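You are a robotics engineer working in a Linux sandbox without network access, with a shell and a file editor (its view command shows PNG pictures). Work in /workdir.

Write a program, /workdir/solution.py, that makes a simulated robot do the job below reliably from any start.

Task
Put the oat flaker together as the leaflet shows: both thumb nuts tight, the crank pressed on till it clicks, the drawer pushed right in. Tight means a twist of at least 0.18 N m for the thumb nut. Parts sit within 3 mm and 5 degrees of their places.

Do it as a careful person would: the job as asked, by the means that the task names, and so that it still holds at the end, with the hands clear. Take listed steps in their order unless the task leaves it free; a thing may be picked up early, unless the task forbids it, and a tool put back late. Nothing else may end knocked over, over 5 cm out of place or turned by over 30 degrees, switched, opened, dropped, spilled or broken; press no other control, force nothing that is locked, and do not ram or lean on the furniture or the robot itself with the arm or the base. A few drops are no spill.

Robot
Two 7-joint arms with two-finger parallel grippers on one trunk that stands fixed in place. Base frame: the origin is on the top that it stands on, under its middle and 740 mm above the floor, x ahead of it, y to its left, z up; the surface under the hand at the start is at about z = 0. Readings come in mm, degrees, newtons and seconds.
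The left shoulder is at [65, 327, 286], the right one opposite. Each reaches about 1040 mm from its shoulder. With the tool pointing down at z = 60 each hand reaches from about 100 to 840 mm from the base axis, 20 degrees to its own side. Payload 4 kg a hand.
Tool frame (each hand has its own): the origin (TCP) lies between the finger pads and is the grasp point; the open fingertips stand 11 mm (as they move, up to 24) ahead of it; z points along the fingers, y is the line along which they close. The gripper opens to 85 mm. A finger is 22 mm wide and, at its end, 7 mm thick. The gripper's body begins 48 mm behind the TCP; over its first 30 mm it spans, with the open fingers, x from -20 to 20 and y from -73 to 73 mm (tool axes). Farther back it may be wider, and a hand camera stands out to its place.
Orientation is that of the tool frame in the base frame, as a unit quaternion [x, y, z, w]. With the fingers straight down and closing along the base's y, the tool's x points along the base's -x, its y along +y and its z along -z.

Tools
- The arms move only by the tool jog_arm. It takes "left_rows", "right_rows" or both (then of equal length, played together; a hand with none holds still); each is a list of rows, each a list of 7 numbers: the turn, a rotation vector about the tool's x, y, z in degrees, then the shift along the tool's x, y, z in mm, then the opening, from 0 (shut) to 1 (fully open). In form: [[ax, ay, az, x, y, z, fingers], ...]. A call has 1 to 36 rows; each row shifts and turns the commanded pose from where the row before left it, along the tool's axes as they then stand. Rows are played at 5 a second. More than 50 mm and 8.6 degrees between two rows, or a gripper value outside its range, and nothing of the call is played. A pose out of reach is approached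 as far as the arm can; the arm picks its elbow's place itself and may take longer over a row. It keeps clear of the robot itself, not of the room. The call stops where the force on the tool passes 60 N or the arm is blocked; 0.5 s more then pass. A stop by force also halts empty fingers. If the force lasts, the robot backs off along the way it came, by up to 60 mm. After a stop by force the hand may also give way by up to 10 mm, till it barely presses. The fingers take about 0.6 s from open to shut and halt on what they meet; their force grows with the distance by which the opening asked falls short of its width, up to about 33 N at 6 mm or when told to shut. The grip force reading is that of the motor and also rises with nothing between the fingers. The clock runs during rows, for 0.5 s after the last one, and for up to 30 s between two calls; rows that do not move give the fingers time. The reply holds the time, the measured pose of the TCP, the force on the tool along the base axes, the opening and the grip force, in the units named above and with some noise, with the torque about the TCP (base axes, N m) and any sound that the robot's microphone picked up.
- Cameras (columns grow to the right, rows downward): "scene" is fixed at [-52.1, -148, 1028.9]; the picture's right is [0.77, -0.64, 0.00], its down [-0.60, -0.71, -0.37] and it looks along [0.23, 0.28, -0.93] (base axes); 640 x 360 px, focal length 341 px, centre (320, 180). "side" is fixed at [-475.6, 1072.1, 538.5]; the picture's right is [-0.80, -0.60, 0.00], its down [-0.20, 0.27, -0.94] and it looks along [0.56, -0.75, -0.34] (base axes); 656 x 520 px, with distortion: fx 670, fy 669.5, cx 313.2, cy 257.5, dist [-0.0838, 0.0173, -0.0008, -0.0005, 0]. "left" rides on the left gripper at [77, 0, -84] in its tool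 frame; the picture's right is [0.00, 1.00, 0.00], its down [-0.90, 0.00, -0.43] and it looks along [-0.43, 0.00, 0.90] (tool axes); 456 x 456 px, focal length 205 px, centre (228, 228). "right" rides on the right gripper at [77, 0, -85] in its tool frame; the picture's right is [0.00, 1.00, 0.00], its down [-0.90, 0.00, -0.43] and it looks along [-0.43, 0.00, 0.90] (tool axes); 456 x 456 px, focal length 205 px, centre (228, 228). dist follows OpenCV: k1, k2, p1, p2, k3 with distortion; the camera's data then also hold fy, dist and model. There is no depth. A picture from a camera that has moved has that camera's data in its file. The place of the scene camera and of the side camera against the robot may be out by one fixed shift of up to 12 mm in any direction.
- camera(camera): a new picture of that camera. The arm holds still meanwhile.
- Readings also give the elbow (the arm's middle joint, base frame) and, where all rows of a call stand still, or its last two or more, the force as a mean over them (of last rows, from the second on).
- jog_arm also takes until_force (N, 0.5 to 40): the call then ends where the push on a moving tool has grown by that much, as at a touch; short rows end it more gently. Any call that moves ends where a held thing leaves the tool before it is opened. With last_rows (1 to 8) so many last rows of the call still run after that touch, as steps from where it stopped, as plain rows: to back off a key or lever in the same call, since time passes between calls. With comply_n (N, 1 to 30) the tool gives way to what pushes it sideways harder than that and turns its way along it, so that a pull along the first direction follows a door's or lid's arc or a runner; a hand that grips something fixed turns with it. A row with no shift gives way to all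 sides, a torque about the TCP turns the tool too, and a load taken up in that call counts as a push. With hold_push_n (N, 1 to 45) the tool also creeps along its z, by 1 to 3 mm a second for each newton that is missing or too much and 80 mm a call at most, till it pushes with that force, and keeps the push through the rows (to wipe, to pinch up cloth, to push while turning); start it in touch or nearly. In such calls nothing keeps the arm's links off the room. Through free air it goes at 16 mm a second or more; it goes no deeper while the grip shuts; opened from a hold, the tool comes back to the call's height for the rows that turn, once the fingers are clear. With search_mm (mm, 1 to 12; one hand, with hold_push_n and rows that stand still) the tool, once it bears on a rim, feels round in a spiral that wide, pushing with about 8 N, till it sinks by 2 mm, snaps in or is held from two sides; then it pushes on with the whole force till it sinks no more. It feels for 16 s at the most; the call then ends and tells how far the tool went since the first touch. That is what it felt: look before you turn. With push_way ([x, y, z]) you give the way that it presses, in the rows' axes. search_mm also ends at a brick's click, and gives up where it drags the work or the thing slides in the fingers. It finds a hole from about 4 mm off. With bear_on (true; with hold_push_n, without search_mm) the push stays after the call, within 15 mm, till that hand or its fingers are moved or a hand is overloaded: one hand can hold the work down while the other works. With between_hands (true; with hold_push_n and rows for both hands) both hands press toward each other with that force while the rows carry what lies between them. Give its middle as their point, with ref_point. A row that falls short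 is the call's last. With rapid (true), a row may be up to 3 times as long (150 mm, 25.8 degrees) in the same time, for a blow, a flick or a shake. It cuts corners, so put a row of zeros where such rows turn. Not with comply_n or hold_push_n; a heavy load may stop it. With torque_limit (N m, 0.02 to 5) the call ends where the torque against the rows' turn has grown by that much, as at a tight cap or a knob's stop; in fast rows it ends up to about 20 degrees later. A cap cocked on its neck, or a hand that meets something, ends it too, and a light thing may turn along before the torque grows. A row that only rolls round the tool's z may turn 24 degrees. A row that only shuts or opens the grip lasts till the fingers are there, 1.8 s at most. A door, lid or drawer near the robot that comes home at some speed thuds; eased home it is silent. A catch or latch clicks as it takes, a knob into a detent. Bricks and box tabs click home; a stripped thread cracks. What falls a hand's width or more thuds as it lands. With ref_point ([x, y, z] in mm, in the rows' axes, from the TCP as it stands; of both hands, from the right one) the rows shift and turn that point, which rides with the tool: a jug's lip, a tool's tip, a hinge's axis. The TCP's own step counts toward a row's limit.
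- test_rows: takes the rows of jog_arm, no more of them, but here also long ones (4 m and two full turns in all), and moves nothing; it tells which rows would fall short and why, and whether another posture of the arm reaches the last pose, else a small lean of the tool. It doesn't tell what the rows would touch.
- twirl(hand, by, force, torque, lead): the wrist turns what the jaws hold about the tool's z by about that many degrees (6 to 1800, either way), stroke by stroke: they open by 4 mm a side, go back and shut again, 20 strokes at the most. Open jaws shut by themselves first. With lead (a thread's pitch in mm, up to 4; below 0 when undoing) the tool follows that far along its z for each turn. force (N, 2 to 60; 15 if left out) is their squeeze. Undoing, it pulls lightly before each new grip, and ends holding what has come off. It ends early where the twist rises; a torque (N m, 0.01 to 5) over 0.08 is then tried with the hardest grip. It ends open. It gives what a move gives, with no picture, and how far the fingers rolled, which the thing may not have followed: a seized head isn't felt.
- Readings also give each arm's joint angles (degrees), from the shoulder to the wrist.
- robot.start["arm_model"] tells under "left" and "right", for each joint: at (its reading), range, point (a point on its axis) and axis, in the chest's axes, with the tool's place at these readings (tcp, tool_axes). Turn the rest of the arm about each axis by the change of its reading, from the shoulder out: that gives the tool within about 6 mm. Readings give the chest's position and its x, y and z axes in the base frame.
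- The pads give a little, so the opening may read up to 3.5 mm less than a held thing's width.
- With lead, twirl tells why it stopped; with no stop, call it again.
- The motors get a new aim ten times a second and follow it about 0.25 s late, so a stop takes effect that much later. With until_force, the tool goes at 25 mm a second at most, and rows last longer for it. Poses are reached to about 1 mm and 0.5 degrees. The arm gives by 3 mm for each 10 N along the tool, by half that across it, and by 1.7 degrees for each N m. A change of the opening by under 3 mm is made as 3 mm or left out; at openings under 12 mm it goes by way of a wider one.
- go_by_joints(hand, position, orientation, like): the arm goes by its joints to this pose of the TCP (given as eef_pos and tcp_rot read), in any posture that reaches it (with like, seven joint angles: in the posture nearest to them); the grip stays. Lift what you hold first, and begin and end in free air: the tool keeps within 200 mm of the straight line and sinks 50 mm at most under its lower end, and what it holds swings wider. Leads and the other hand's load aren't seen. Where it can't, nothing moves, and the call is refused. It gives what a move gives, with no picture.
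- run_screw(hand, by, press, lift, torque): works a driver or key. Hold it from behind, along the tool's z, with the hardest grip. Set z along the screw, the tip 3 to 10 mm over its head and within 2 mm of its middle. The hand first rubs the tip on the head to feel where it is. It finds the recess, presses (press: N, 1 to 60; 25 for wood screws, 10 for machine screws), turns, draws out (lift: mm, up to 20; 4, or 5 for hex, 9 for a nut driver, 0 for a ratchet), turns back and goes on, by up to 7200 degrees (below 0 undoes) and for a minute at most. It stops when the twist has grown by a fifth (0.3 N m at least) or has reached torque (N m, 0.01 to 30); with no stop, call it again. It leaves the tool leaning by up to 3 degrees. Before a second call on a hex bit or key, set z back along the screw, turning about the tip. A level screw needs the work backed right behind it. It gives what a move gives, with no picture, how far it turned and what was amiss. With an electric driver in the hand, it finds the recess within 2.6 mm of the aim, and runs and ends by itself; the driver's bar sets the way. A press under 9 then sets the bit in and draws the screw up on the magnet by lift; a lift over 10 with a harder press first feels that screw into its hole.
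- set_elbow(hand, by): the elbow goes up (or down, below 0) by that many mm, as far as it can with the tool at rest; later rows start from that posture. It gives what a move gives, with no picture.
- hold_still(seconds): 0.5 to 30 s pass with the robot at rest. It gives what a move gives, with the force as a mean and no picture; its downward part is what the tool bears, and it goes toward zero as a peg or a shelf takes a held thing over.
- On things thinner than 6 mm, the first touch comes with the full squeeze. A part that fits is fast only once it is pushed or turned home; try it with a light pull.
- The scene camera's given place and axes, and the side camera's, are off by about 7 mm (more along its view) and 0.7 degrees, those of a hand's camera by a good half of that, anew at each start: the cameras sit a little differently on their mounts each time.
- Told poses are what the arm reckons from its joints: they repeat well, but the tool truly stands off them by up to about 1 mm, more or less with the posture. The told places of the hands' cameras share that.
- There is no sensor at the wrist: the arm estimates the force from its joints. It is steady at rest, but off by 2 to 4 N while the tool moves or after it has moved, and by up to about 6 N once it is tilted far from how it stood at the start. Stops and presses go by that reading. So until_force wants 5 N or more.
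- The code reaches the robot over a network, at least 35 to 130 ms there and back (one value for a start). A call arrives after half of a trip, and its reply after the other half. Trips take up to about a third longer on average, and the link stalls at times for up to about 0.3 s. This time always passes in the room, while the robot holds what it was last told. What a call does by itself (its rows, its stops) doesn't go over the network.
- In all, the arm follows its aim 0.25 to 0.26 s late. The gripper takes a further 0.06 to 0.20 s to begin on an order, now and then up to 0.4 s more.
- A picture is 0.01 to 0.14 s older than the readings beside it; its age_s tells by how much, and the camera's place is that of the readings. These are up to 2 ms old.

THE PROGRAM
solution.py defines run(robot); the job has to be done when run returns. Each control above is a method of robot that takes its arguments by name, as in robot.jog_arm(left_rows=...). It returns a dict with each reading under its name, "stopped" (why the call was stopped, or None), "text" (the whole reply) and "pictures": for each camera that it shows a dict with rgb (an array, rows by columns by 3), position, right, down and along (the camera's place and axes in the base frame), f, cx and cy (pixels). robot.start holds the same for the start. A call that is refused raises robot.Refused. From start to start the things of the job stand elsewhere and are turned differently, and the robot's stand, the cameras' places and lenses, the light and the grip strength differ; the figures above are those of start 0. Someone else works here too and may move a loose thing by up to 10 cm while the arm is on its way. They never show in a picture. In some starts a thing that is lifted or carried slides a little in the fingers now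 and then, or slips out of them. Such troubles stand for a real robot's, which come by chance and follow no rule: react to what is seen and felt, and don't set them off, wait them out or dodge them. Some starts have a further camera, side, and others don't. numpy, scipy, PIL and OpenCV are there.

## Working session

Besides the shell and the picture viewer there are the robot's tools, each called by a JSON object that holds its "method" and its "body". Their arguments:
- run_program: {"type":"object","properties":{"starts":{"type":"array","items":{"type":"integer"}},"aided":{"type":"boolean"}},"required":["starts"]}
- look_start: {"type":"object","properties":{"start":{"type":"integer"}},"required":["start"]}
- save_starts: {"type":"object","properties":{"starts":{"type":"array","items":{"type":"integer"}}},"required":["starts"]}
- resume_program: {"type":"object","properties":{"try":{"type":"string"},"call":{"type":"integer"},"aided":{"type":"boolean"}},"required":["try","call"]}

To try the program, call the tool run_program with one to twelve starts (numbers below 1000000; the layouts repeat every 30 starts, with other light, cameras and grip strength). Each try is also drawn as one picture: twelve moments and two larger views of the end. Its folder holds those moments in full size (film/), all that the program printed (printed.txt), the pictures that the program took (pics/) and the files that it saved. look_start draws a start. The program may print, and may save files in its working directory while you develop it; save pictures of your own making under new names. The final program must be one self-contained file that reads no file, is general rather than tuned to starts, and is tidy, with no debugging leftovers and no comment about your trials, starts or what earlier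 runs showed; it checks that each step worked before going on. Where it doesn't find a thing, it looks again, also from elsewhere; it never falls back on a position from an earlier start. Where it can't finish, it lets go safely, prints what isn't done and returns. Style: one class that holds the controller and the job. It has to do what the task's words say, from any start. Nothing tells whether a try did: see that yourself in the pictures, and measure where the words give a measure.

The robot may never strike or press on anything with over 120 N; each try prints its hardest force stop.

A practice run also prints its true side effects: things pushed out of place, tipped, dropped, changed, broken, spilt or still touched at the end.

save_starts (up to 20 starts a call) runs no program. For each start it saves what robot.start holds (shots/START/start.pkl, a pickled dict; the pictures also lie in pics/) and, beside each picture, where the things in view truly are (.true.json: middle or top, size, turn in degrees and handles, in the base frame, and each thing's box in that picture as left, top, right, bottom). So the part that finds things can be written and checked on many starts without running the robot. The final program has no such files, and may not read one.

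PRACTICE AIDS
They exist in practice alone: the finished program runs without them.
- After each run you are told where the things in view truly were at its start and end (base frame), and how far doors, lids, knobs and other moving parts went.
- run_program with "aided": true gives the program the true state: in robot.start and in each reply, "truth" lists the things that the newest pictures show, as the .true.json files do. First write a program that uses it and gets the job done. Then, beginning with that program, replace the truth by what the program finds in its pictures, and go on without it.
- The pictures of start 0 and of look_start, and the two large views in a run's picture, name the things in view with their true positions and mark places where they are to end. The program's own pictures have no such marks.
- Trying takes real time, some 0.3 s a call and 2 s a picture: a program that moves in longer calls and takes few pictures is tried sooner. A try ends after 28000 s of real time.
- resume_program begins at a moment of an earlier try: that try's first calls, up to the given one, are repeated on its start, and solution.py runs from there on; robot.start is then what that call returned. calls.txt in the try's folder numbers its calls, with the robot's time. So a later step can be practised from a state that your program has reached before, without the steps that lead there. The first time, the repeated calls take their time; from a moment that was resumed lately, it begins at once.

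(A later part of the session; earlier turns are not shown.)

```bash
cd /workdir && for s in 8 21 11 25 1 20 2 3; do echo "=== $s"; awk '/== plan crank/{f=1} f' runs/027_start$s/log.txt | cut -c1-210 | head -42; done
```

```text
=== 8
== plan crank [('right', 2.7, 0), None] 138.5
  lying crank [-2.67 -1.56  0.53 -0.04 -0.33  1.16] 0.65 of 0.65 [v24] err [-0.6  0.2  0.7] tilt 90.0/90
picked crank right lean 0 width 22.1 [-31.5  38.7 -40.3 130.1  54.8  29.8  27.4]
  held [-0.58  0.18  0.68 -0.35  0.08  0.17] 0.76 266 [v25] err [-0.4 -0.4  0.2] tilt 90.2/90
  frame [ 0.09 -0.04  0.29  0.05  0.06  0.1 ] 0.78 234 [v25] err [-0.7 -0.4  0.3] tilt 0.2/0
  held [ 0.55 -0.25  0.13  0.02 -0.07  0.07] 0.78 265 [v26] err [-0.2  0.3  0.4] tilt 90.0/90
  frame [-0.43 -0.02 -0.04 -0.05  0.1  -0.08] 0.76 165 [v26] err [-1.1 -0.3  0.3] tilt 0.2/0
  insert left -0.7 off [ 0.33  0.8  -0.34] [-0.6 -6.7  1.3] False
PROBE [([93.6, -7.7, 17.8], 106)]
  press [ 0.    0.24 -0.04 -4.    1.95 -6.25]
  press [ 0.    0.14 -0.04 -2.    0.61 -4.35]
  press [ 0.    0.23 -0.04  0.    1.25 -2.29]
  press [ 0.    0.14 -0.04  2.    2.48 -0.17]
  press [ 0.    0.13 -0.04  4.    2.27  1.53]
  press [ 0.    0.06 -0.04  6.    2.71  3.99]
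  press [ 0.    0.24 -0.04  8.    5.5   4.38]
  press [ 0.   -0.05 -0.04 10.    8.01  4.35]
  press [ 0.    0.2  -0.04 12.   12.26  4.57]
  press [ 0.    0.14 -0.04 14.   15.37  4.67]
  press [ 0.    0.24 -0.04 16.   18.64  4.89]
  press [ 0.    4.02 -1.5  18.   19.28  6.33]
  press [ 2.    7.95 -1.5  20.   21.75  6.43]
  press [ 4.   13.24 -1.5  22.   25.58  6.71]
  press [ 6.   18.15 -1.38 24.   29.52  6.94]
  press [ 8.   23.66 -1.38 26.   33.48  7.14]
  press [10.   28.17 -1.28 28.   35.7   7.35]
  press [12.   33.16 -1.28 30.   40.23  7.84]
  press [14.   38.16 -1.28 32.   42.05  7.84]
Setback with the crank: the crank did not click
  frame [ 0.67  1.08 -0.25 -0.03 -0.16 -0.08] 0.81 1296 [v31] err [ 0.4 -0.1  0. ] tilt 0.1/0
  seat crank [ 2.27 -0.95 -0.54] 0.26 813 [v31] err [-15.2  -1.7  53.5] tilt 89.2/105
  stock one board 0.46 [v31] err [ 249.1 -218.7  -15.9] tilt 0.3/0
  stock crank 0.65 [v31] err [-0.3 -0.4 -0.6] tilt 107.0/105
== plan crank [('right', 8.0, 30), None] 238.5
  lying crank [ 0.14  0.28 -0.93  0.16 -0.12 -0.15] 0.72 of 0.65 [v33] err [-0.2 -0.  -1.6] tilt 107.1/105
picked crank right lean 30 width 21.6 [ -3.9  49.5 -38.3 125.  -20.4  11.   84.6]
  held [ 1.08 -0.05 -0.83  0.2  -0.27 -0.24] 0.74 254 [v34] err [ 0.1 -0.7 -0.5] tilt 89.6/88
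  frame [-0.18  0.49 -0.21  0.09 -0.01  0.  ] 0.79 269 [v34] err [ 0.2  0.2 -0.2] tilt 0.1/0
  held [-0.5  -0.14  0.11  0.82  0.45  0.16] 0.77 252 [v35] err [ 0.5 -0.1 -1.1] tilt 90.6/89
  frame [-0.18 -0.19  0.02 -0.03  0.   -0.01] 0.78 282 [v35] err [ 0.   0.1 -0.2] tilt 0.1/0
  insert left -0.2 off [-0.03  0.24 -0.21] [ 0.7 -6.4  1. ] False
PROBE [([82.0, -20.2, 22.2], 56)]
=== 21
== plan crank [('right', 3.1, 0), None] 117.7
  lying crank [-1.63 -1.37  0.82  0.18 -0.33  0.64] 0.7 of 0.65 [v24] err [-0.4  0.5  0.9] tilt 90.2/90
picked crank right lean 0 width 22.1 [  1.1  30.8 -13.  134.5  23.6  16.4  58.7]
  held [ 0.02  0.4   1.35 -0.06 -0.35  0.25] 0.77 270 [v25] err [-1.  -0.1  0.2] tilt 89.3/89
  frame [-0.33 -0.23 -0.07 -0.06  0.07  0.09] 0.77 239 [v25] err [-0.2  0.5 -1.3] tilt 0.1/0
  held [-0.24 -0.41 -0.24  0.2  -0.1   0.16] 0.77 268 [v26] err [-0.5 -0.4 -0.6] tilt 89.6/90
  frame [-0.01 -0.07  0.51  0.   -0.01 -0.05] 0.75 157 [v26] err [-0.2  0.4 -0.8] tilt 0.1/0
  insert left -0.8 off [-0.2   0.77  0.21] [ 2.9 -4.9 -0.5] False
PROBE [([109.7, -40.5, 12.7], 103)]
  press [ 0.   -0.1  -0.01 -4.    0.9  -6.26]
  press [ 0.   -0.12 -0.01 -2.    1.41 -4.25]
  press [ 0.   -0.19 -0.01  0.    1.48 -2.11]
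  press [ 0.   -0.07 -0.01  2.    0.8  -0.03]
  press [ 0.   -0.07 -0.01  4.   -0.78  1.45]
  press [ 0.   -0.02 -0.01  6.   -0.46  3.54]
  press [ 0.   -0.17 -0.01  8.    2.89  3.76]
  press [ 0.   -0.07 -0.01 10.    6.72  3.92]
  press [ 0.   -0.1  -0.01 12.    8.08  4.07]
  press [ 0.   -0.07 -0.01 14.   12.76  4.36]
  press [ 0.    2.23 -0.54 16.   17.22  5.09]
  press [ 2.    6.84 -0.52 18.   21.09  5.41]
  press [ 4.   13.32 -0.52 20.   24.49  5.6 ]
  press [ 6.   19.61 -0.39 22.   28.78  5.89]
  press [ 8.   26.35 -0.3  24.   30.65  5.99]
  press [10.   32.83 -0.2  26.   34.96  6.28]
  press [10.   32.75 -0.2  28.   39.49  6.5 ]
  press [10.   32.73 -0.2  30.   42.11  6.59]
  press [10.   32.85 -0.2  32.   42.62  6.59]
Setback with the crank: the crank did not click
  frame [ 0.94  0.15 -0.11  0.03 -0.01  0.01] 0.79 1280 [v31] err [ 0.7  0.5 -0.9] tilt 0.1/0
  seat crank [2.27 1.01 0.03] 0.2 814 [v31] err [35.3 26.4 63.8] tilt 90.4/103
  stock crank 0.67 [v31] err [-0.3 -0.4 -1.2] tilt 102.8/103
== plan crank [None, None] 221.8
Setback with the crank: there is no way to take hold of the crank
  frame [-0.04  0.04 -0.04 -0.02  0.13  0.07] 0.71 1439 [v35] err [ 0.8  0.6 -0.9] tilt 0.1/0
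  seat crank [-1.09  1.17 -0.08] 0.25 1089 [v35] err [42.3 26.3 68.7] tilt 92.1/103
  stock crank 0.72 [v35] err [ 0.2 -0.6 -0.7] tilt 102.8/103
=== 11
== plan crank [('right', 3.9, -10), None] 134.5
  lying crank [-0.95 -1.99  0.95 -0.06 -0.15  0.55] 0.71 of 0.65 [v24] err [ 0.3 -0.2  1.1] tilt 89.9/90
picked crank right lean -10 width 22.1 [  6.6  32.4 -19.  134.2  48.4  26.6  22.5]
  held [-0.88  0.    0.38  0.74  1.83  0.3 ] 0.7 258 [v25] err [-0.2 -1.  -1.1] tilt 91.8/90
  frame [ 0.53 -1.38 -0.28 -0.19 -0.13  0.03] 0.84 114 [v25] err [ 0.5 -0.8 -0.4] tilt 0.1/0
  held [ 0.28  0.13 -0.03  0.36 -0.07  0.11] 0.72 259 [v26] err [-0.2 -1.2 -0.7] tilt 90.1/89
  frame [ 0.14  0.35  0.15  0.07 -0.03 -0.07] 0.8 232 [v26] err [ 0.6 -0.5 -0.3] tilt 0.1/0
  insert left 0.2 off [-0.49 -0.24  0.27] [ 1.7 -2.7 -0.9] True
PROBE [([101.0, -30.1, 18.3], 90)]
  press [ 0.    0.09 -1.95 -4.    1.87 -3.86]
  press [ 0.    0.1  -1.95 -2.    3.36 -1.71]
  press [ 0.   -0.11 -1.95  0.    3.64 -0.34]
  press [ 0.   -0.01 -1.95  2.    2.2   1.78]
  press [ 0.   -0.02 -1.95  4.    2.2   4.04]
  press [ 0.   -0.11 -1.95  6.    3.19  6.38]
  press [ 0.   -0.01 -1.95  8.    7.36  6.74]
  press [ 0.   -0.02 -1.95 10.    9.94  7.08]
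  press [ 0.    0.09 -1.95 12.   14.27  7.38]
  press [ 0.   -0.21 -1.95 14.   16.14  7.47]
  press [ 0.   -0.02 -1.95 16.   20.35  7.56]
  press [ 0.   -0.12 -1.95 18.   25.04  7.86]
  press [ 0.    6.   -3.52 20.   24.52  9.44]
  press [ 2.    9.41 -3.52 22.   28.59  9.74]
  press [ 4.   15.48 -3.51 24.   31.22  9.94]
  press [ 6.   21.92 -3.41 26.   35.22 10.05]
Setback with the crank: the crank did not click
  frame [-0.5   2.47  0.36  0.05  0.01  0.08] 0.81 1228 [v31] err [0.1 0.9 0.1] tilt 0.1/0
  seat crank [-1.31  1.17 -0.02] 0.34 798 [v31] err [18.   6.6 55. ] tilt 86.8/90
  stock crank 0.73 [v31] err [-0.3 -0.3 -0.8] tilt 89.4/90
== plan crank [None, None] 244.7
Setback with the crank: there is no way to take hold of the crank
  frame [0.01 0.24 0.14 0.03 0.02 0.03] 0.82 1372 [v35] err [0.2 1.  0.2] tilt 0.1/0
  seat crank [ 1.38 -0.71  2.01] 0.29 789 [v35] err [21.2 10.8 52.3] tilt 89.4/90
  stock crank 0.79 [v35] err [-0.1  0.  -0.7] tilt 89.5/90
=== 25
== plan crank [('right', 4.4, 0), None] 114.3
  lying crank [-1.63 -2.48  0.69 -0.08 -0.36  1.28] 0.66 of 0.65 [v23] err [-0.  -0.2  0.9] tilt 89.9/90
picked crank right lean 0 width 22.1 [  5.5  29.7 -10.8 139.1  26.7  12.7  53.3]
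  held [ 0.19 -0.2   0.97 -0.44 -0.35 -0.23] 0.73 266 [v24] err [-0.2  0.3 -0.3] tilt 89.6/90
  frame [-0.66  0.63  1.3   0.28  0.17 -0.27] 0.76 216 [v24] err [0.5 0.4 0.7] tilt 0.2/0
  held [ 0.02  0.08  0.46 -0.17 -0.25 -0.04] 0.74 265 [v25] err [-0.5  0.3 -0. ] tilt 90.1/90
  frame [-0.72  0.21 -0.77 -0.14 -0.04  0.17] 0.81 137 [v25] err [-0.2  0.7 -0. ] tilt 0.0/0
  insert left 14.0 off [  3.54 -13.53  -0.43] [-0.4 -0.4 -0.1] True
  search: stopped in row 3 (right hand): it sank and bears again, or is held from two sides; the commanded pose is now the measured one [ 0.64  4.57 -3.03 -0.35  1.31  3.63] [ 0.7 -1.4 -0.1]
PROBE [([95.8, -17.8, 67.1], 96)]
  press [ 0.    0.04 -0.92 -4.   -0.27 -4.3 ]
  press [ 0.    0.12 -0.92 -2.    1.12 -2.05]
  press [ 0.    0.15 -0.92  0.    3.14 -0.69]
  press [ 0.   -0.06 -0.92  2.    7.34 -0.2 ]
  press [ 0.    0.14 -0.92  4.    8.94 -0.14]
  press [ 0.    0.02 -0.92  6.   12.12  0.43]
  sound ['heard: snap'] snap
  press [ 0.    0.04 -0.92  8.   15.2   1.04]
  frame [ 1.48 -1.1  -0.11 -0.11 -0.21  0.21] 0.71 1178 [v30] err [ 1.  -0.3 -0.2] tilt 0.2/0
  seat crank [ 1.27 -0.01  0.91] 0.63 914 [v30] err [ 0.7 -1.2 -0.9] tilt 89.9/90
The oat flaker is assembled.
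=== 1
== plan crank [('right', 3.4, 10), None] 129.6
  lying crank [-1.94 -1.55  0.93 -0.02 -0.34  0.16] 0.66 of 0.65 [v24] err [-0.7 -0.1  1.1] tilt 90.0/90
picked crank right lean 10 width 22.0 [-29.9  30.2   8.1 136.5 -34.8  22.6 155.8]
  held [-0.15  0.01  0.21  0.15 -0.28  0.04] 0.75 256 [v25] err [-0.1  0.5  0.1] tilt 90.0/90
  frame [ 0.42 -0.11  0.18 -0.16  0.03  0.01] 0.79 215 [v25] err [-0.4 -0.1 -0.1] tilt 0.0/0
  held [-0.23 -0.18  0.14  0.34  0.55  0.09] 0.78 261 [v26] err [ 0.2 -0.5  0.5] tilt 90.3/90
  frame [-0.32 -0.15  0.13  0.06  0.13  0.  ] 0.75 245 [v26] err [-0.6 -0.4  0.1] tilt 0.1/0
  insert left -0.9 off [-0.44  1.03 -0.05] [ 0.  -6.3 -3.8] False
PROBE [([89.9, -7.3, 19.0], 106)]
  press [ 0.   -0.25 -1.81 -4.    1.25 -4.93]
  press [ 0.   -0.18 -1.81 -2.    0.12 -2.91]
  press [ 0.   -0.1  -1.81  0.    0.09 -0.61]
  press [ 0.    0.   -1.81  2.    1.09  1.5 ]
  press [ 0.   -0.02 -1.81  4.    0.2   3.39]
  press [ 0.   -0.02 -1.81  6.    4.59  3.74]
  press [ 0.    0.1  -1.81  8.    7.21  3.93]
  press [ 0.    0.02 -1.81 10.   11.92  4.25]
  press [ 0.    3.76 -2.32 12.   15.54  5.07]
  press [ 2.    7.82 -2.32 14.   18.85  5.27]
  press [ 4.   13.4  -2.32 16.   23.97  5.58]
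  press [ 6.   16.77 -2.32 18.   26.78  5.49]
  press [ 8.   20.97 -2.32 20.   27.42  5.7 ]
  press [10.   26.19 -2.22 22.   27.67  5.82]
  press [12.   31.4  -2.22 24.   28.14  6.03]
  press [14.   36.93 -2.24 26.   27.81  6.44]
  press [16.   40.97 -2.03 28.   28.69  6.66]
  press [16.   40.89 -2.05 30.   28.7   6.76]
  press [16.   40.95 -2.05 32.   28.64  6.97]
Setback with the crank: the crank did not click
  frame [ 0.52  0.55  0.03 -0.01 -0.11 -0.18] 0.76 1090 [v31] err [-0.2  0.3  0.1] tilt 0.1/0
  seat crank [ 3.02 -1.53 -0.42] 0.21 870 [v31] err [-26.    4.7  55.2] tilt 90.4/105
  stock crank 0.61 [v31] err [-0.7 -0.2  0.1] tilt 106.1/105
== plan crank [('right', 13.4, 0), None] 227.0
  lying crank [ 0.04 -0.32 -0.79  0.27  0.1  -0.17] 0.66 of 0.61 [v33] err [-0.7 -0.4 -0.7] tilt 106.4/105
Setback with the crank: the right hand met something
  frame [-0.23 -0.31 -0.3  -0.11  0.03 -0.12] 0.8 1199 [v37] err [-0.4  0.1 -0.2] tilt 0.1/0
  seat crank [ 4.22 -0.61  1.48] 0.28 683 [v37] err [-18.6   3.3  50.3] tilt 90.0/105
  stock crank 0.67 [v37] err [-0.9 -0.2 -1.1] tilt 106.6/105
=== 20
== plan crank [('right', 4.4, 10), None] 123.7
  lying crank [-0.85 -1.49  1.5  -0.16 -0.45  1.15] 0.59 of 0.65 [v23] err [0.7 0.7 1.8] tilt 89.8/90
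picked crank right lean 10 width 22.0 [  1.9  32.9 -22.8 133.7  12.   12.8  62.4]
  held [-0.1  -0.36  2.43  0.08  0.4   0.75] 0.74 262 [v24] err [-0.7 -0.5 -0.6] tilt 89.9/90
  frame [-0.75  0.12 -0.16 -0.07  0.01 -0.24] 0.71 263 [v24] err [-1.  -0.5 -0.5] tilt 0.2/0
  held [-0.23  0.46 -0.34  0.01 -0.07 -0.06] 0.74 257 [v25] err [-0.3  0.1 -0.6] tilt 89.9/90
  frame [ 0.59  0.04  0.04 -0.03  0.02 -0.04] 0.64 290 [v25] err [-0.4 -0.4 -0.4] tilt 0.2/0
  insert left 14.0 off [  1.97 -14.     1.29] [0.6 1.6 2.2] True
  search: stopped in row 3 (right hand): it sank and bears again, or is held from two sides; the commanded pose is now the measured one [ 0.27  4.3  -2.01  0.39  1.02  2.78] [1.7 0.5 1.6]
PROBE [([96.2, -18.6, 67.2], 96)]
  press [ 0.    0.    0.   -4.    4.3  -5.41]
  press [ 0.   -0.1   0.   -2.    5.76 -4.99]
  press [ 0.    0.07  0.    0.    3.26 -1.72]
  press [ 0.    0.1   0.    2.    5.84 -1.15]
  press [ 0.    0.    0.    4.    8.55 -0.83]
  press [ 0.    0.22  0.    6.   12.45 -0.3 ]
  press [ 0.    0.22  0.    8.   16.14  0.09]
  press [ 0.    0.1  -0.09 10.   18.34  0.09]
  sound ['heard: snap'] snap
  press [ 0.    2.28 -1.13 12.   19.31  2.34]
  frame [-0.06  1.12  0.07 -0.02 -0.15  0.17] 0.67 1202 [v30] err [-0.6 -0.3 -0.4] tilt 0.2/0
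  seat crank [ 1.08 -0.21  1.4 ] 0.62 937 [v30] err [ 0.7 -0.4 -1.6] tilt 90.1/90
The oat flaker is assembled.
=== 2
== plan crank [('right', 2.9, 0), None] 128.8
  lying crank [ 0.06 -1.87  1.01 -0.19 -0.43  0.19] 0.68 of 0.65 [v24] err [ 1.  -0.2  1.4] tilt 89.8/90
picked crank right lean 0 width 21.6 [ -9.8  31.8 -10.9 131.1  20.   18.2  77.6]
  held [-0.2   0.34  0.87 -0.54  0.44 -0.32] 0.69 255 [v25] err [ 0.8 -0.   0.2] tilt 90.6/90
  frame [ 0.21  0.07 -0.11  0.03  0.14 -0.09] 0.79 112 [v25] err [ 0.2 -0.4 -0.5] tilt 0.1/0
  held [-0.09 -0.32  0.31  0.01  0.05 -0.03] 0.71 259 [v26] err [ 0.3 -0.1  0.4] tilt 89.9/90
  frame [-0.29 -0.15 -0.    0.   -0.    0.05] 0.77 148 [v26] err [-0.1 -0.6 -0.5] tilt 0.1/0
  insert left 14.0 off [ -4.24 -13.46   0.39] [0.7 0.1 1.3] True
  search: stopped in row 3 (right hand): it sank and bears again, or is held from two sides; the commanded pose is now the measured one [ 1.46  3.54 -1.51  0.62 -0.41  2.92] [-0.4 -0.9  0.3]
PROBE [([95.0, -18.0, 68.4], 95)]
  press [ 0.    0.12 -1.67 -4.    1.93 -4.06]
  press [ 0.   -0.08 -1.67 -2.    1.22 -2.13]
  press [ 0.    0.02 -1.67  0.    3.4  -0.78]
  press [ 0.    0.02 -1.67  2.    7.04 -0.27]
  press [ 0.   -0.08 -1.67  4.    9.38  0.02]
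  press [ 0.    0.02 -1.67  6.   13.47  0.45]
  press [ 0.   -0.04 -1.67  8.   15.62  0.73]
  sound ['heard: snap'] snap
  press [ 0.    0.04 -1.77 10.   19.44  1.7 ]
  frame [-0.3   0.19  0.44 -0.04  0.07 -0.  ] 0.73 1207 [v31] err [-0.3 -0.4 -0.1] tilt 0.1/0
  seat crank [ 1.12 -0.23  0.76] 0.69 907 [v31] err [-0.2 -0.5 -0.7] tilt 89.9/90
The oat flaker is assembled.
=== 3
== plan crank [None, None] 121.0
Setback with the crank: there is no way to take hold of the crank
  stock other board 0.64 [v26] err [  0.4   0.4 -11. ] tilt 0.4/0
  stock drawer 0.69 [v26] err [ 0.7 -0.5 -0.3] tilt 0.4/0
  stock crank 0.53 [v26] err [ 0.3 -0.5  0.6] tilt 90.0/90
== plan crank [None, None] 198.9
Setback with the crank: there is no way to take hold of the crank
  stock other board 0.65 [v30] err [  0.1   0.4 -11.2] tilt 0.5/0
  stock drawer 0.68 [v30] err [ 0.6 -0.3 -0.8] tilt 0.5/0
  stock crank 0.53 [v30] err [ 0.2 -0.3  0.4] tilt 90.1/90
```

```bash
cd /workdir && cat src/g_look.py
```

```text
    # ------------------------------------------------------------ looking

    def snap(self, hand, mask_load=False):
        """A picture from a hand's camera, with the gripper (and, if asked, what it holds) masked out."""
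        held = self.arms[hand].held
        view = make_view(self.robot.camera(camera=hand)["pictures"][hand], self.arms[hand].mount)
        view.hand, view.tool = hand, self.tool(hand)
        load = [corners(KINDS[held.name], held.grip)] if held and mask_load else []
        for solid in gripper_solids(self.width(hand))[:7] + load:
            hull = cv2.convexHull(project(view, place(view.tool, solid))[0].round().astype(np.int32))
            mask = cv2.fillConvexPoly(np.zeros(view.free.shape, np.uint8), hull, 1)
            view.free &= cv2.dilate(mask, np.ones((5, 5), np.uint8)) == 0
        return view

    def look_from(self, hand, eye, azimuth, lean):
        """A picture from a place, looking toward an azimuth and so far from straight down; None if out of reach."""
        R = turn(Z, azimuth) @ turn(Y, CAMERA_LEAN - lean) @ POINTING_DOWN
        T = pose(np.subtract(eye, R @ CAMERA_PLACE), R)
        if not self.posture(hand, T) or self.hand_room([T], FULL_OPENING) < 20:
            return None
        self.use(hand)
        try:
            self.travel(hand, T)
        except Trouble as trouble:
            print("  LOOK FAILED", trouble)  # DEV
            return None
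        self.open_wide(hand)
        return self.snap(hand)

    def look_at(self, hand, target, distance, azimuth, lean):
        """A picture of a point from about so far off, or None."""
        for stretch in (1, 1.25, 1.55):
            eye = target + stretch * distance * turn(Z, azimuth) @ turn(Y, -lean) @ Z
            view = self.look_from(hand, eye, azimuth, lean + 8)
            if view:
                return view
        return None

    def survey(self, round_number=0):
        """Pictures of the whole table from high over everything; each round looks from other places."""
        views = []
        for hand, (x, y, z, azimuth, lean) in itertools.product(HANDS[::-1], SURVEY):
            side = self.arms[hand].side
            eye = (x + 45 * round_number, side * (y - 40 * round_number), z)
            views.append(self.look_from(hand, eye, side * (azimuth + 15 * round_number), lean))
        return [view for view in views if view]

    def look_around(self, point, distance=260):
        """Pictures of a place from several sides, taken by the nearer hand if it can."""
        views = []
        for hand in HANDS[::1 if point[1] > 0 else -1]:
            side = self.arms[hand].side
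            facing = (side * heading(-self.arms[hand].aim[:3, 0]) + 30) % 360 - 30
            for azimuth in (15, 100, 185, 275)[::1 if facing < 145 else -1]:
                view = self.look_at(hand, point, distance, side * azimuth, 22)
                views += [view] if view else []
            if len(views) >= 3:
                break
        return views

    # ------------------------------------------------------------ knowing where things are

    def others(self, *names):
        return [thing for name, thing in self.things.items() if name not in names]

    def neighbours(self, name):
        return screens(self.others(name), self.things[name].pose)

    def find_large_things(self, views):
        self.things = {}
        fine, coarse = (make_chart(views, REACH_LOW, REACH_HIGH, cell) for cell in (4, 8))
        for name, kind, chart in [(board, "board", fine) for board in BOARDS] + [("frame", "rough frame", fine),
                                                                                 ("leaflet", "leaflet", coarse)]:
            found = search(kind, chart, [0], self.others())
            if found and found[0].score > 0.3:
                self.things[name] = Rec(kind=KINDS.get(name, name), pose=found[0].pose, score=found[0].score)

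    def calibrate(self, hand):
        """Finds how the hand's camera truly sits by looking at the frame from all round; returns the pictures."""
        arm, frame = self.arms[hand], self.things["frame"]
        top = place(frame.pose, (0, 0, 110))
        views = [self.look_at(hand, top, 195, arm.side * azimuth, lean)
                 for azimuth, lean in ((270, 30), (200, 8), (140, 36), (110, 20), (80, 5), (20, 22))]
        views = [view for view in views if view]
        if len(views) < 3:
            raise Trouble("the frame is out of reach")
        T, mount, score = fit_mount(SHAPES["frame"], frame.pose, views)
        print(hand, "camera", gap(np.eye(4), mount), "frame", T[:3, 3], round(score, 2), len(views))  # DEV
        if score < 0.42:
            raise Trouble("the frame is not where it seemed to be")
        frame.pose, arm.mount = T, mount
        return views

    def get_bearings(self, round_number):
        """Finds the frame, the mounts of the hand cameras, and then everything else."""
        views = self.survey(round_number)
        self.find_large_things(views)
        if "frame" not in self.things:
            raise Trouble("the frame is nowhere to be seen")
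        boards = sorted((self.things[name].pose[:3, 3] for name in BOARDS if name in self.things), key=lambda p: -p[1])
        for hand, board in itertools.zip_longest(HANDS, boards):
            views += self.calibrate(hand)
            if board is not None:
                views += self.look_around(board + 20 * Z)
        for view in views:
            view.pose = view.told @ self.arms[view.hand].mount
        self.take_stock(views)

    def take_stock(self, views, centre=None, wanted=None, bar=0.75):
        """Finds the boards and loose parts afresh: those round a centre, or else all of them.

        A thing counts as found if it is seen at least so well (bar) as it was at first.  One that is
        not keeps its last known place, unless it is the wanted one; that may also lie on the frame.
        """
        def affected(name):
            return centre is None or name not in self.things or np.linalg.norm((self.things[name].pose[:3, 3] - centre)[:2]) < 170

        low, high = (REACH_LOW, REACH_HIGH) if centre is None else (centre[:2] - 290, centre[:2] + 290)
        fine, coarse = (make_chart(views, low, high, cell) for cell in (2.5, 4))
        names = [name for name in SEARCH_ORDER if name not in self.fitted and affected(name)]
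        before = {name: self.things.pop(name) for name in names if name in self.things}
        for name in names:
            kind = KINDS[name]
            known = self.others() if kind == "board" else self.others(*BOARDS)
            floors, guesses = FLOORS.get(kind, (0, BOARD_TOP)), [t.pose for t in before.values() if t.kind == kind]
            if wanted and name == wanted.name and centre is not None:
                floors += FRAME_FLOORS if np.linalg.norm(place(inv(self.things["frame"].pose), centre)[:2]) < 150 else ()
            found = search(kind, coarse if kind == "board" else fine, floors, known, guesses)[:1]
            print("  stock", name, found and round(found[0].score, 2), found and self.error(kind, found[0].pose))  # DEV
            found = [seen for seen in found if seen.score > bar * self.usual_scores.get(kind, 0.55)]
            found += [t for n, t in before.items() if t.kind == kind and not (wanted and n == wanted.name)
                      and not any(overlap(t, other) for other in known)]
            if found:
                self.things[name] = found[0]
                self.usual_scores.setdefault(kind, min(found[0].score, 0.7))
        for name in set(BOARDS) & set(self.things):
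            if any(overlap(self.things[name], thing) for thing in self.others(*BOARDS, "leaflet")):
                print("  BOARD DROPPED")  # DEV
                del self.things[name]

    def seek(self, seat):
        """Looks for a part where it was last, on its seat, and then all over the table."""
        name, views = seat.name, []
        if name in self.things:
            centre = self.things[name].pose[:3, 3] * (1, 1, 0) + 20 * Z
            over_frame = np.linalg.norm(place(inv(self.things["frame"].pose), centre)[:2]) < 110
            views = self.look_around(centre + 70 * over_frame * Z)
            if over_frame and self.see_frame(views) and self.see_on_seat(seat, views) is not None:
                return
            self.take_stock(views, centre, seat)
        if name not in self.things:
            self.take_stock(views + self.survey(self.setbacks % 3), wanted=seat, bar=0.55)
            centre = self.things.get(name, self.things["frame"]).pose[:3, 3]
            self.take_stock(self.look_around(centre + 30 * Z), centre, seat, 0.75 - 0.02 * self.setbacks)
        if name not in self.things:
            raise Trouble(f"the {name} is nowhere to be seen")

    def move_frame(self, T):
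        shift = T @ inv(self.things["frame"].pose)
        for name in ["frame"] + self.fitted:
            self.things[name].pose = shift @ self.things[name].pose

    def see_frame(self, views):
        """Corrects the place of the frame and the fitted parts; False if the pictures show that it is not there."""
        setting = SHAPES["frame"], self.things["frame"].pose, views, (1.2, 1.2, 0.7, 0.15, 0.15, 0.6)
        seen = fit(*setting, (3, 2, 1.5, 1.2, 1), self.neighbours("frame"))
        if seen.count < 80:
            return True
        if seen.score < 0.6:
            seen = max(seen, refine(*setting, self.neighbours("frame"), 4.5), key=lambda f: f.score)
        print("  frame", gap(self.things["frame"].pose, seen.pose), round(seen.score, 2), seen.count, self.error("frame", seen.pose))  # DEV
        if seen.score > 0.42:
            self.move_frame(seen.pose)
        return seen.score > 0.42

    def find_frame_again(self, hand):
        """Looks for a frame that has been moved, without turning the hand."""
        centre, high, views = self.things["frame"].pose[:2, 3], raised(self.arms[hand].aim, 300), []
        for x, y in ((0, 0), (60, 0), (-30, 60), (-30, -60)):
            if self.posture(hand, shifted(high, (x, y, 0))):
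                self.travel(hand, shifted(high, (x, y, 0)))
                views.append(self.snap(hand, mask_load=True))
        for seen in search("rough frame", make_chart(views, centre - 180, centre + 180, 4), [0], [], [self.things["frame"].pose])[:4]:
            last = self.things["frame"].pose
            self.move_frame(seen.pose)
            if self.see_frame(views):
                return
            self.move_frame(last)
        raise Trouble("the frame is nowhere to be seen")

    def see_held(self, hand, view):
        """Finds how the part sits in the fingers; tells whether it has slid."""
        held = self.arms[hand].held
        thing = self.things[held.name]
        wobble = 1.5 if thing.kind == "crank" else 0.6
        seen = fit_in_hand(SHAPES[thing.kind], view.tool @ held.grip, view, self.neighbours(held.name), wobble)
        grip = inv(view.tool) @ seen.pose
        print("  held", gap(held.grip, grip), round(seen.score, 2), seen.count, self.error(thing.kind, seen.pose))  # DEV
        if seen.score < 0.3:
            self.follow(hand, [self.arms[hand].aim] * 4)
            return True
        shift, twist = apart(held.grip, grip)
        held.grip, thing.pose = grip, seen.pose
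        return shift > 1.2 or twist > 2

    def see_lying(self, name, views):
        """Corrects the place of a loose part from close by."""
        thing = self.things[name]
        seen = examine(thing.kind, thing.pose, views, self.neighbours(name), 6)
        print("  lying", name, gap(thing.pose, seen.pose), round(seen.score, 2), "of", round(thing.score, 2), self.error(thing.kind, seen.pose))  # DEV
        if seen.score < max(0.72 - 0.08 * self.setbacks, 0.5) * min(thing.score, 0.75):
            raise Trouble(f"the {name} is not where it was")
        thing.pose = seen.pose

    def see_on_seat(self, seat, views):
        """How far a part that has entered its seat is from being home; None if it is not seen there."""
        form, way = SHAPES[seat.kind], self.way(seat)
        others = screens(self.others(seat.name), self.in_frame(seat.pose))
        swings = range(-165, 181, 15) if seat.kind == "crank" else [0]
        moves = grid(np.arange(-2, seat.depth - 2), [-5, 0, 5] if seat.kind == "crank" else [0])
        steps = np.c_[-moves[:, :1] * way, moves[:, 1:] * way]
        starts = []
        for home in (self.in_frame(seat.pose @ spin(X, swing)) for swing in swings):
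            scores = match(form, home, views, steps, others)
            starts += [(scores.max(), nudged(home, step)) for step in peaks(steps, scores, 3, 3)]
        starts = [T for _, T in sorted(starts, key=lambda start: -start[0])[:6]]
        starts += [shifted(self.in_frame(seat.pose), -short * way) for short in {0, seat.short}]
        fits = [fit(form, T, views, (1.5, 1.5, 1, 0.7, 0.7, 1.5), (3, 2, 1.5, 1.2, 1), others) for T in starts]
        seen = max(fits, key=lambda f: f.score)
        offset = (self.in_frame(seat.pose) - seen.pose)[:3, 3]
        print("  seat", seat.name, offset @ self.things["frame"].pose[:3, :3], round(seen.score, 2), seen.count, self.error(seat.kind, seen.pose))  # DEV
        if seen.score < 0.4 or np.linalg.norm(np.cross(offset, way)) > (6 if seat.kind == "drawer" else 3.5):
            return None
        self.things[seat.name] = Rec(kind=seat.kind, pose=seen.pose, score=seen.score)
        if seat.name not in self.fitted:
            self.fitted.append(seat.name)
        return float(offset @ way)

    def inspect(self, seat, expected=0.0):
        """How far a part is from being home; looks from all round unless one look shows what is expected."""
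        short = None
        if seat.way[2]:
            self.open_wide(self.hand)
            views = [self.snap(self.hand)]
            short = self.see_on_seat(seat, views) if self.see_frame(views) else None
        if short is None or abs(short - expected) > TOLERANCE:
            views = self.look_around(middle(seat.kind, self.in_frame(seat.pose)) - (expected + 40 * seat.way[1]) * self.way(seat), 200)
            if not self.see_frame(views):
                self.find_frame_again(self.hand)
                raise Trouble("the frame has been moved")
            short = self.see_on_seat(seat, views)
        if short is None:
            self.fitted.remove(seat.name)
            raise Trouble(f"the {seat.name} is not on its seat")
        return short
```

```bash
cd /workdir; cat rep.py off.py t4.py; cat src/c_vis.py src/d_find.py
```

```text
def rep(f,*pairs):
    f=f if '.' in f else next(__import__('glob').iglob(f'/workdir/src/{f}_*.py'));s=open(f).read()
    for a,b in zip(pairs[::2],pairs[1::2]):
        if s.count(a)!=1: print('!!!',s.count(a),'matches in',f,':',a[:70])
        else: s=s.replace(a,b)
    open(f,'w').write(s)
def fn(f,name,new):
    "replace (or delete) a whole def"
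    import re
    f=next(__import__('glob').iglob(f'/workdir/src/{f}_*.py'));s=open(f).read()
    m=re.search(r'^( *)def '+name+r'\(.*\n(?:(?:\1 .*)?\n)*',s,re.M)
    if not m: return print('!!! no def',name)
    tail=m.group(0)[len(m.group(0).rstrip('\n')):]
    open(f,'w').write(s[:m.start()]+(new.strip('\n')+tail if new else '')+s[m.end():])
# offline job object on a saved layout
from bundle import *
import json
exec(compile(''.join(open(f).read() for f in sorted(glob.glob('/workdir/src/[f-i]_*.py'))),'f_job','exec'));exec(open('/workdir/tail_common.py').read())
def truth_of(s):
    out=[]
    for f in sorted(glob.glob(f'/workdir/shots/{s}/pics/*.true.json')):
        d=json.load(open(f));d=d if isinstance(d,list) else d['things']
        for t in d:
            if 'centre' in t and not any(t['name']==o['name'] and t['centre']==o['centre'] for o in out): out.append(t)
    return out
def job(s,n=0):
    class R: start=load(f'/workdir/shots/{s}/start.pkl')
    j=FlakerAssembly(R);j.things=from_truth(truth_of(s))
    for q in SEATS[:n]: put(j,q)
    return j
def put(j,q): j.things[q.name]=Rec(kind=q.kind,pose=j.in_frame(q.pose));j.fitted.append(q.name)
from off import *
import builtins
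for s in map(int,sys.argv[1:]):
    j=job(s);out=[];t0=time.time()
    for q in SEATS:
        if q.name not in j.things: out.append('?');put(j,q);continue
        txt=''
        for k in range(4):
            o=j.plan_fitting(q);d=j.plan_detour(q) if o is None or o.cost>6 else None
            if d and (o is None or d.cost+2<o.cost): txt+=f'[{d.hand[0]}{d.cost:.1f}/{d.grasp.lean}@{d.goal[0,3]:.0f},{d.goal[1,3]:.0f}]';j.things[q.name].pose=d.goal
            else: break
        if txt or o is None or o.cost>4.5: out.append(q.name+':'+txt+('NONE' if o is None else f'{o.hand[0]}{o.cost:.1f}/{o.grasp.lean}'))
        put(j,q)
    F=j.things['frame'].pose
    for h,p,w,run in(('left',(-57,-18.5,100),X,0),('right',(88,-18.5,100),-X,0),('left',(0,-69.7,41.5),Y,52),('right',(0,-69.7,41.5),Y,52)):
        c,T=j.plan_push(h,place(F,p),F[:3,:3]@w,run);out.append('NO' if T is None else f'{c:.1f}')
    print(s,' '.join(out),f'{time.time()-t0:.0f}s',flush=True)
# ---------------------------------------------------------------- fitting shapes to pictures

def make_view(picture, mount=np.eye(4)):
    """A picture with its camera's pose, corrected by what is known of the camera's mount."""
    axes = np.array([picture["right"], picture["down"], picture["along"]]).T
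    told = pose(picture["position"], Rotation.from_matrix(axes).as_matrix())
    image = picture["rgb"].astype(np.float32)
    free = np.zeros(image.shape[:2], bool)
    free[3:-3, 3:-3] = True
    return Rec(image=image, told=told, pose=told @ mount, f=picture["f"], free=free, field=None,
               centre=np.array([picture["cx"], picture["cy"]]) - 0.5)


def project(view, points):
    """Pixel places and depths of base-frame points."""
    local = (points - view.pose[:3, 3]) @ view.pose[:3, :3]
    depth = np.maximum(local[..., 2], 1.0)
    return local[..., :2] / depth[..., None] * view.f + view.centre, depth


def sample(image, uv):
    uv = uv.astype(np.float32)
    return cv2.remap(image, uv[..., 0], uv[..., 1], cv2.INTER_LINEAR, borderMode=cv2.BORDER_REPLICATE)


def is_open(view, uv):
    """Which pixel places show the room rather than the gripper or nothing."""
    height, width = view.free.shape
    u = np.clip(uv[..., 0] + 0.5, 0, width - 1).astype(int)
    v = np.clip(uv[..., 1] + 0.5, 0, height - 1).astype(int)
    return view.free[v, u]


def edges_in_view(form, T, view, others=()):
    """A part's visible edge points with their pixel places and the normals in the picture."""
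    eye = view.pose[:3, 3]
    points, tangents = outline(form, place(inv(T), eye))
    points, tangents = place(T, points), tangents @ T[:3, :3].T
    uv, depth = project(view, points)
    run = project(view, points + tangents)[0] - uv
    keep = is_open(view, uv) & (depth > 25) & (np.linalg.norm(run, axis=1) > 0.25 * view.f / depth)
    for other, where, shrink in others:
        back = inv(where)
        keep[keep] = ~hidden(other.body, place(back, points[keep]), place(back, eye), shrink)
    return points[keep], uv[keep], unit(run[keep]) @ ((0, 1), (-1, 0))


def find_edges(view, uv, normals, reach):
    """How far along each normal the likeliest picture edge lies, and its strength (0 to 1)."""
    steps = np.arange(-np.ceil(2 * reach) - 3, np.ceil(2 * reach) + 3.5) / 2
    line = uv[:, None] + steps[:, None] * normals[:, None]
    side = 1.1 * normals[:, None, ::-1] * (1, -1)
    left, middle, right = (sample(view.image, line + k * side) for k in (-1, 0, 1))
    mean = (left + middle + right) / 3
    across = np.linalg.norm(mean[:, 2:] - mean[:, :-2], axis=2)
    along = np.linalg.norm(right - left, axis=2)[:, 1:-1] / 2.2
    before, peak, after = across[:, :-2], across[:, 1:-1], across[:, 2:]
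    strength = (peak - along[:, 1:-1] - 2) / (mean[:, 2:-2].mean(2) + 25)
    strength = np.where((peak >= before) & (peak > after), np.maximum(strength, 0), 0)
    strength = strength / (strength + 0.12)
    offset = steps[2:-2] + 0.25 * (before - after) / np.minimum(before - 2 * peak + after, -1e-6)
    best = np.arange(len(uv)), np.argmax(strength * np.exp(-0.7 * (steps[2:-2] / reach) ** 2), 1)
    return np.where(strength[best] > 0, offset[best], reach), strength[best]


def edge_terms(form, T, view, reach, others=()):
    """Edge offsets (px), strengths, and how a shift and turn of the part would change them."""
    points, uv, normals = edges_in_view(form, T, view, others)
    if len(points) < 3:
        return np.zeros(0), np.zeros(0), np.zeros((0, 6))
    offset, strength = find_edges(view, uv, normals, reach)
    depth = project(view, points)[1]
    slope = np.c_[normals * view.f, -((uv - view.centre) * normals).sum(1)] / depth[:, None]
    slope = slope @ view.pose[:3, :3].T
    return offset, strength, np.c_[slope, np.radians(np.cross(points - T[:3, 3], slope))]


def weights(offset, strength, reach):
    return strength / (1 + (offset / (0.3 * reach)) ** 2) ** 1.5


def fit(form, T, views, spread, reaches=(4, 3, 2, 1.5, 1.2), others=(), axes=np.eye(3)):
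    """Refines a pose on the pictures' edges.

    spread tells how far the pose may be off along and about the given axes.  Returns the pose
    and the share of the part's edges that the pictures bear out.
    """
    frame = np.kron(np.eye(2), axes)
    prior = frame @ np.diag(np.asarray(spread, float) ** -2) @ frame.T
    start = T
    for reach in reaches:
        terms = [edge_terms(form, T, view, reach, others) for view in views]
        offset, strength, slopes = (np.concatenate(t) for t in zip(*terms))
        if len(offset) < 12:
            return Rec(pose=start, score=0.0, count=len(offset))
        step = np.zeros(6)
        for _ in range(4):
            w = weights(offset - slopes @ step, strength, reach) / (0.4 * reach) ** 2
            step = np.linalg.solve(slopes.T * w @ slopes + prior,
                                   slopes.T * w @ offset + prior @ gap(T, start))
        T = nudged(T, step)
    near = np.exp(-((offset - slopes @ step) / 0.8) ** 2)
    return Rec(pose=T, score=float(np.mean(near * np.minimum(strength / 0.45, 1))), count=len(offset))


def edge_field(image):
    """Each pixel's edge as a vector at twice its angle, of a length between 0 and 1."""
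    gx, gy = (cv2.Sobel(image, cv2.CV_32F, *d, ksize=3) / 8 for d in ((1, 0), (0, 1)))
    field = np.dstack([(gx * gx - gy * gy).sum(2), 2 * (gx * gy).sum(2)])
    floor = 0.06 * (cv2.blur(image.mean(2), (5, 5)) + 25)
    return field / (np.linalg.norm(field, axis=2) + floor ** 2)[..., None]


def match(form, T, views, steps, others=()):
    """How well the pictures' edges fit the part after each of many small steps from T."""
    turns = Rotation.from_rotvec(steps[:, 3:], degrees=True).as_matrix()
    total, count = np.zeros(len(steps)), 0
    for view in views:
        points, _, normals = edges_in_view(form, T, view, others)
        every = len(points) // 160 + 1
        points, normals = points[::every], normals[::every]
        if len(points) < 5:
            continue
        if view.field is None:
            view.field = cv2.GaussianBlur(edge_field(view.image), (0, 0), 1.0) * view.free[..., None]
        moved = (points - T[:3, 3]) @ turns.transpose(0, 2, 1) + (T[:3, 3] + steps[:, :3])[:, None]
        doubled = np.c_[normals[:, 0] ** 2 - normals[:, 1] ** 2, 2 * normals.prod(1)]
        total += (sample(view.field, project(view, moved)[0]) * doubled).sum((1, 2))
        count += len(points)
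    return total / max(count, 1)


def grid(*ranges):
    return np.array(list(itertools.product(*ranges)), float)


def peaks(steps, scores, count, spacing):
    """The best of the steps that lie at least so far apart."""
    scores, found = scores.copy(), []
    while len(found) < count and scores.max() > -np.inf:
        found.append(steps[np.argmax(scores)])
        scores[np.linalg.norm(steps - found[-1], axis=1) < spacing] = -np.inf
    return found


def refine(form, T, views, spread, others=(), slack=6.0):
    """Like fit, for a standing part that may be off by slack (mm and degrees)."""
    shifts = np.linspace(-slack, slack, 2 * int(slack / 1.5) + 1)
    steps = grid(shifts, shifts, [0], [0], [0], np.linspace(-slack, slack, 2 * int(slack / 3) + 1))
    scores = match(form, T, views, steps, others)
    fits = [fit(form, nudged(T, step), views, spread, (3, 2, 1.5, 1.2, 1), others)
            for step in peaks(steps, scores, 2, 4)]
    return max(fits, key=lambda f: f.score)


def fit_in_hand(form, T, view, others, wobble):
    """Like fit, for a part that may have slid or pivoted between the pads, and rolled by wobble degrees."""
    axes = view.tool[:3, :3]
    slips = grid(np.arange(-8, 8.1), [0], np.arange(-6, 12.1), [0], np.arange(-20, 21, 2), [0])
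    steps = slips @ np.kron(np.eye(2), axes.T)
    steps[:, :3] += np.radians(np.cross(steps[:, 3:], T[:3, 3] - view.tool[:3, 3]))
    scores = match(form, T, [view], steps, others)
    spread = (1.5, 0.5, 1.5, wobble, 2, 0.6)
    fits = [fit(form, nudged(T, step), [view], spread, (2.5, 2, 1.5, 1.2, 1.2, 1), others, axes)
            for step in [np.zeros(6)] + peaks(steps, scores, 7, 3)]
    return max(fits, key=lambda f: f.score - np.dot(apart(T, f.pose), (0.006, 0.005)))


def fit_mount(form, T, views):
    """The pose of a standing part and the offset of the camera that took the views, found together."""
    loose = [refine(form, T, [view], (6, 6, 6, 0.5, 0.5, 3), slack=15) for view in views]
    poses = [seen.pose for seen in loose]
    state = np.zeros(12)
    prior = np.array([30, 30, 0.7, 0.15, 0.15, 10, 6, 6, 8, 0.5, 0.5, 0.5]) ** -2.0
    play = np.diag(np.array([0.3, 0.3, 0.3, 0.06, 0.06, 0.06]) ** 2)
    for reach in (2, 1.5, 1.2, 1.2, 1):
        normal, right = np.diag(prior), -prior * state
        for i, view in enumerate(views):
            poses[i] = fit(form, poses[i], [view], (2, 2, 2, 1, 1, 1), (reach,)).pose
            offset, strength, slopes = edge_terms(form, poses[i], view, reach)
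            information = slopes.T * weights(offset, strength, reach) @ slopes / 4 + 1e-6 * np.eye(6)
            trust = np.linalg.inv(np.linalg.inv(information) + play)

            def miss(s):
                camera = view.told @ nudged(np.eye(4), s[6:])
                return gap(nudged(T, s[:6]), camera @ inv(view.pose) @ poses[i])

            error = miss(state)
            slope = np.array([miss(state + 0.01 * d) - error for d in np.eye(12)]).T / 0.01
            if reach < 2:
                trust = trust / (1 + error @ trust @ error / 12)
            normal += slope.T @ trust @ slope
            right -= slope.T @ trust @ error
        state += np.linalg.solve(normal, right)
    T, mount = nudged(T, state[:6]), nudged(np.eye(4), state[6:])
    for view in views:
        view.pose = view.told @ mount
    return T, mount, fit(form, T, views, [0.01] * 6, (1.2,)).score


# ---------------------------------------------------------------- finding things

def make_chart(views, low, high, cell):
    """A top-down chart of the room between two corners (x, y); its levels are drawn as needed."""
    size = tuple(int(n) for n in (np.subtract(high, low) / cell)[::-1])
    return Rec(views=views, low=np.array(low, float), cell=cell, size=size, levels={},
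               images=[cv2.GaussianBlur(view.image, (0, 0), 0.2 * cell) for view in views])


def chart_level(chart, level):
    """The edges so many cells over the table, as far as the pictures agree on them; rows run along x."""
    if level not in chart.levels:
        to_room = np.array([[0, chart.cell, chart.low[0]], [chart.cell, 0, chart.low[1]], [0, 0, level * chart.cell], [0, 0, 1]])
        columns, rows = np.arange(chart.size[0], dtype=np.float32), np.arange(chart.size[1], dtype=np.float32)[:, None]
        total, count = np.zeros((*chart.size[::-1], 2), np.float32), np.float32(0.3)
        for view, image in zip(chart.views, chart.images):
            lens = np.array([[view.f, 0, view.centre[0]], [0, view.f, view.centre[1]], [0, 0, 1]])
            H = lens @ (inv(view.pose) @ to_room)[:3]
            shown = cv2.warpPerspective(view.free.astype(np.uint8), H, chart.size, flags=cv2.WARP_INVERSE_MAP)
            depth = np.float32(H[2, 0]) * columns + np.float32(H[2, 1]) * rows + np.float32(H[2, 2])
            weight = (cv2.erode(shown, None) & (depth > 60)) * (400 / np.maximum(depth, 250)) ** 2
            if weight.any():
                flat = cv2.warpPerspective(image, H, chart.size, flags=cv2.WARP_INVERSE_MAP | cv2.INTER_LINEAR)
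                total += edge_field(flat) * weight[..., None]
                count = count + weight
        field = cv2.GaussianBlur(total / (count + 0 * columns + 0 * rows)[..., None], (0, 0), 0.7)
        chart.levels[level] = cv2.split(field)
    return chart.levels[level]


def sightings(kind, lie, chart, floor, count):
    """The likeliest poses (score, pose) of a part that lies in a given way on a top at height floor."""
    T = resting(kind, lie, np.array([0, 0, floor]), 0)
    points, tangents = outline(SHAPES[kind], place(inv(T), (1, 1, 3000)))
    points, tangents = place(T, points), tangents @ T[:3, :3].T
    level = np.flatnonzero(abs(tangents[:, 2]) < 0.85)
    level = level[np.linspace(0, len(level) - 1, min(len(level), 70)).astype(int)]
    points, doubled = points[level], 2 * np.radians([heading(t[[1, 0]]) + 90 for t in tangents[level]])
    lengthwise = np.cos(doubled) > 0
    reach = int(np.linalg.norm(points[:, :2], axis=1).max() / chart.cell) + 2
    levels = (points[:, 2] / chart.cell).round().astype(int)
    planes = {k: [np.pad(plane, reach) for plane in chart_level(chart, k)] for k in set(levels)}
    width, height = chart.size
    best, best_yaw = np.zeros((height, width), np.float32), np.zeros((height, width), np.float32)
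    for yaw in np.arange(0, lie.period, min(15, 130 / reach)):
        cells = (place(spin(Z, yaw), points)[:, :2] / chart.cell).round().astype(int) + reach
        sums = np.zeros((2, height, width), np.float32)
        for (i, j), k, angle, group in zip(cells, levels, doubled - 2 * np.radians(yaw), lengthwise):
            for plane, share in zip(planes[k], (np.cos(angle), np.sin(angle))):
                cv2.scaleAdd(plane[i:i + height, j:j + width], share, sums[int(group)], sums[int(group)])
        shares = np.maximum(sums, 0) / np.maximum([(~lengthwise).sum(), lengthwise.sum()], 1).astype(np.float32)[:, None, None]
        score = shares[0] + shares[1] if min(lengthwise.sum(), (~lengthwise).sum()) < 4 else 2 * np.sqrt(shares[0] * shares[1])
        best_yaw[score > best] = yaw
        best = np.maximum(best, score)
    found = []
    for _ in range(count):
        i, j = np.unravel_index(np.argmax(best), best.shape)
        spot = np.r_[chart.low + chart.cell * np.array([i, j]), floor]
        found.append((float(best[i, j]), resting(kind, lie, spot, best_yaw[i, j])))
        cv2.circle(best, (int(j), int(i)), min(reach // 2 + 2, int(20 / chart.cell) + 1), 0, -1)
    return found


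def nearest_views(views, point, count=5):
    """The closest of the views that show a point."""
    showing = [view for view in views if project(view, point)[1] > 60 and is_open(view, project(view, point)[0])]
    return sorted(showing, key=lambda view: np.linalg.norm(view.pose[:3, 3] - point))[:count]


def overlap(a, b):
    """Whether two things would take up the same room."""
    if np.linalg.norm(middle(a.kind, a.pose) - middle(b.kind, b.pose)) > radius(a.kind) + radius(b.kind):
        return False
    for one, other in ((a, b), (b, a)):
        centre = middle(one.kind, np.eye(4))
        inner = np.vstack([centre + k * (SHAPES[one.kind].points - centre) for k in (0.6, 0.9)])
        inner = inner[clearance(SHAPES[one.kind].body, inner) < 0]
        if (clearance(SHAPES[other.kind].body, place(inv(other.pose) @ one.pose, inner)) < -1).mean() > 0.1:
            return True
    return False


def screens(things, T):
    """The things that may hide something at T, as fit() takes them."""
    return [(SHAPES[t.kind], t.pose, 0.3) for t in things if np.linalg.norm((t.pose - T)[:2, 3]) < 190]


def rated(kind, seen, views, others):
    """A fit with its score weighed by how much of the thing is in sight, and by its telling detail.

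    Large things are sought before the cameras' mounts are known, so each picture gets some play.
    """
    seen.kind = kind
    if radius(kind) > 100:
        singly = [fit(SHAPES[kind], seen.pose, [view], (3, 3, 3, 0.2, 0.2, 0.4), (3, 2, 1.2, 1), others) for view in views]
        seen.score = sum(f.score * f.count for f in singly) / max(sum(f.count for f in singly), 1)
    seen.score *= min(seen.count / max(60, 1.5 * radius(kind)), 1)
    if kind in MARKS:
        mark = fit(MARKS[kind], seen.pose, views, [0.2] * 6, (1.5, 1), [(SHAPES[kind], seen.pose, 0.6), *others])
        if mark.count >= 12:
            seen.score = 0.7 * seen.score + 0.3 * min(mark.score, seen.score + 0.1)
    return seen


def examine(kind, T, views, others, slack):
    """Refines and rates a pose at which a thing may be lying."""
    return rated(kind, refine(SHAPES[kind], T, views, (4, 4, 0.7, 0.4, 0.4, 3), others, slack), views, others)


def examine_tipped(seen, views, others):
    """The same sighting, or a clearly better one in which the part is propped up on something."""
    centre = middle(seen.kind, seen.pose)
    tips = [pose(centre) @ spin(axis, 9) @ pose(-centre) @ seen.pose for axis in (0 * X, X, -X, Y, -Y)]
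    fits = [fit(SHAPES[seen.kind], T, views, (4, 4, 4, 7, 7, 4), (4, 3, 2, 1.5, 1.2, 1), others) for T in tips]
    best = rated(seen.kind, max(fits, key=lambda f: f.score), views, others)
    best.score -= 0.06
    return best if best.score > seen.score else seen


def search(kind, chart, floors, things, guesses=()):
    """The sightings of a kind of thing that leave room for the known things, best first."""
    count = max(30 // (len(RESTS[kind]) * len(floors)), 6)
    found = [s for lie in RESTS[kind] for floor in floors for s in sightings(kind, lie, chart, floor, count)]
    poses = [T for _, T in sorted(found, key=lambda s: -s[0])]

    def free(T):
        return not any(overlap(Rec(kind=kind, pose=T), thing) for thing in things)

    def setting(T):
        return nearest_views(chart.views, middle(kind, T)), screens(things, T)

    poses = list(itertools.islice(filter(free, poses), 24))
    if kind in ("long roller", "drawer"):
        poses += [T @ spin(Z, 180) for T in poses[:6]]
    seen = [examine(kind, T, *setting(T), 1.5 * chart.cell) for T in [*guesses, *poses] if len(setting(T)[0]) > 1]
    seen.sort(key=lambda s: -s.score)
    if radius(kind) < 100:
        seen[:4] = [examine_tipped(s, *setting(s.pose)) for s in seen[:4]]
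    return sorted((s for s in seen if free(s.pose)), key=lambda s: -s.score)
```

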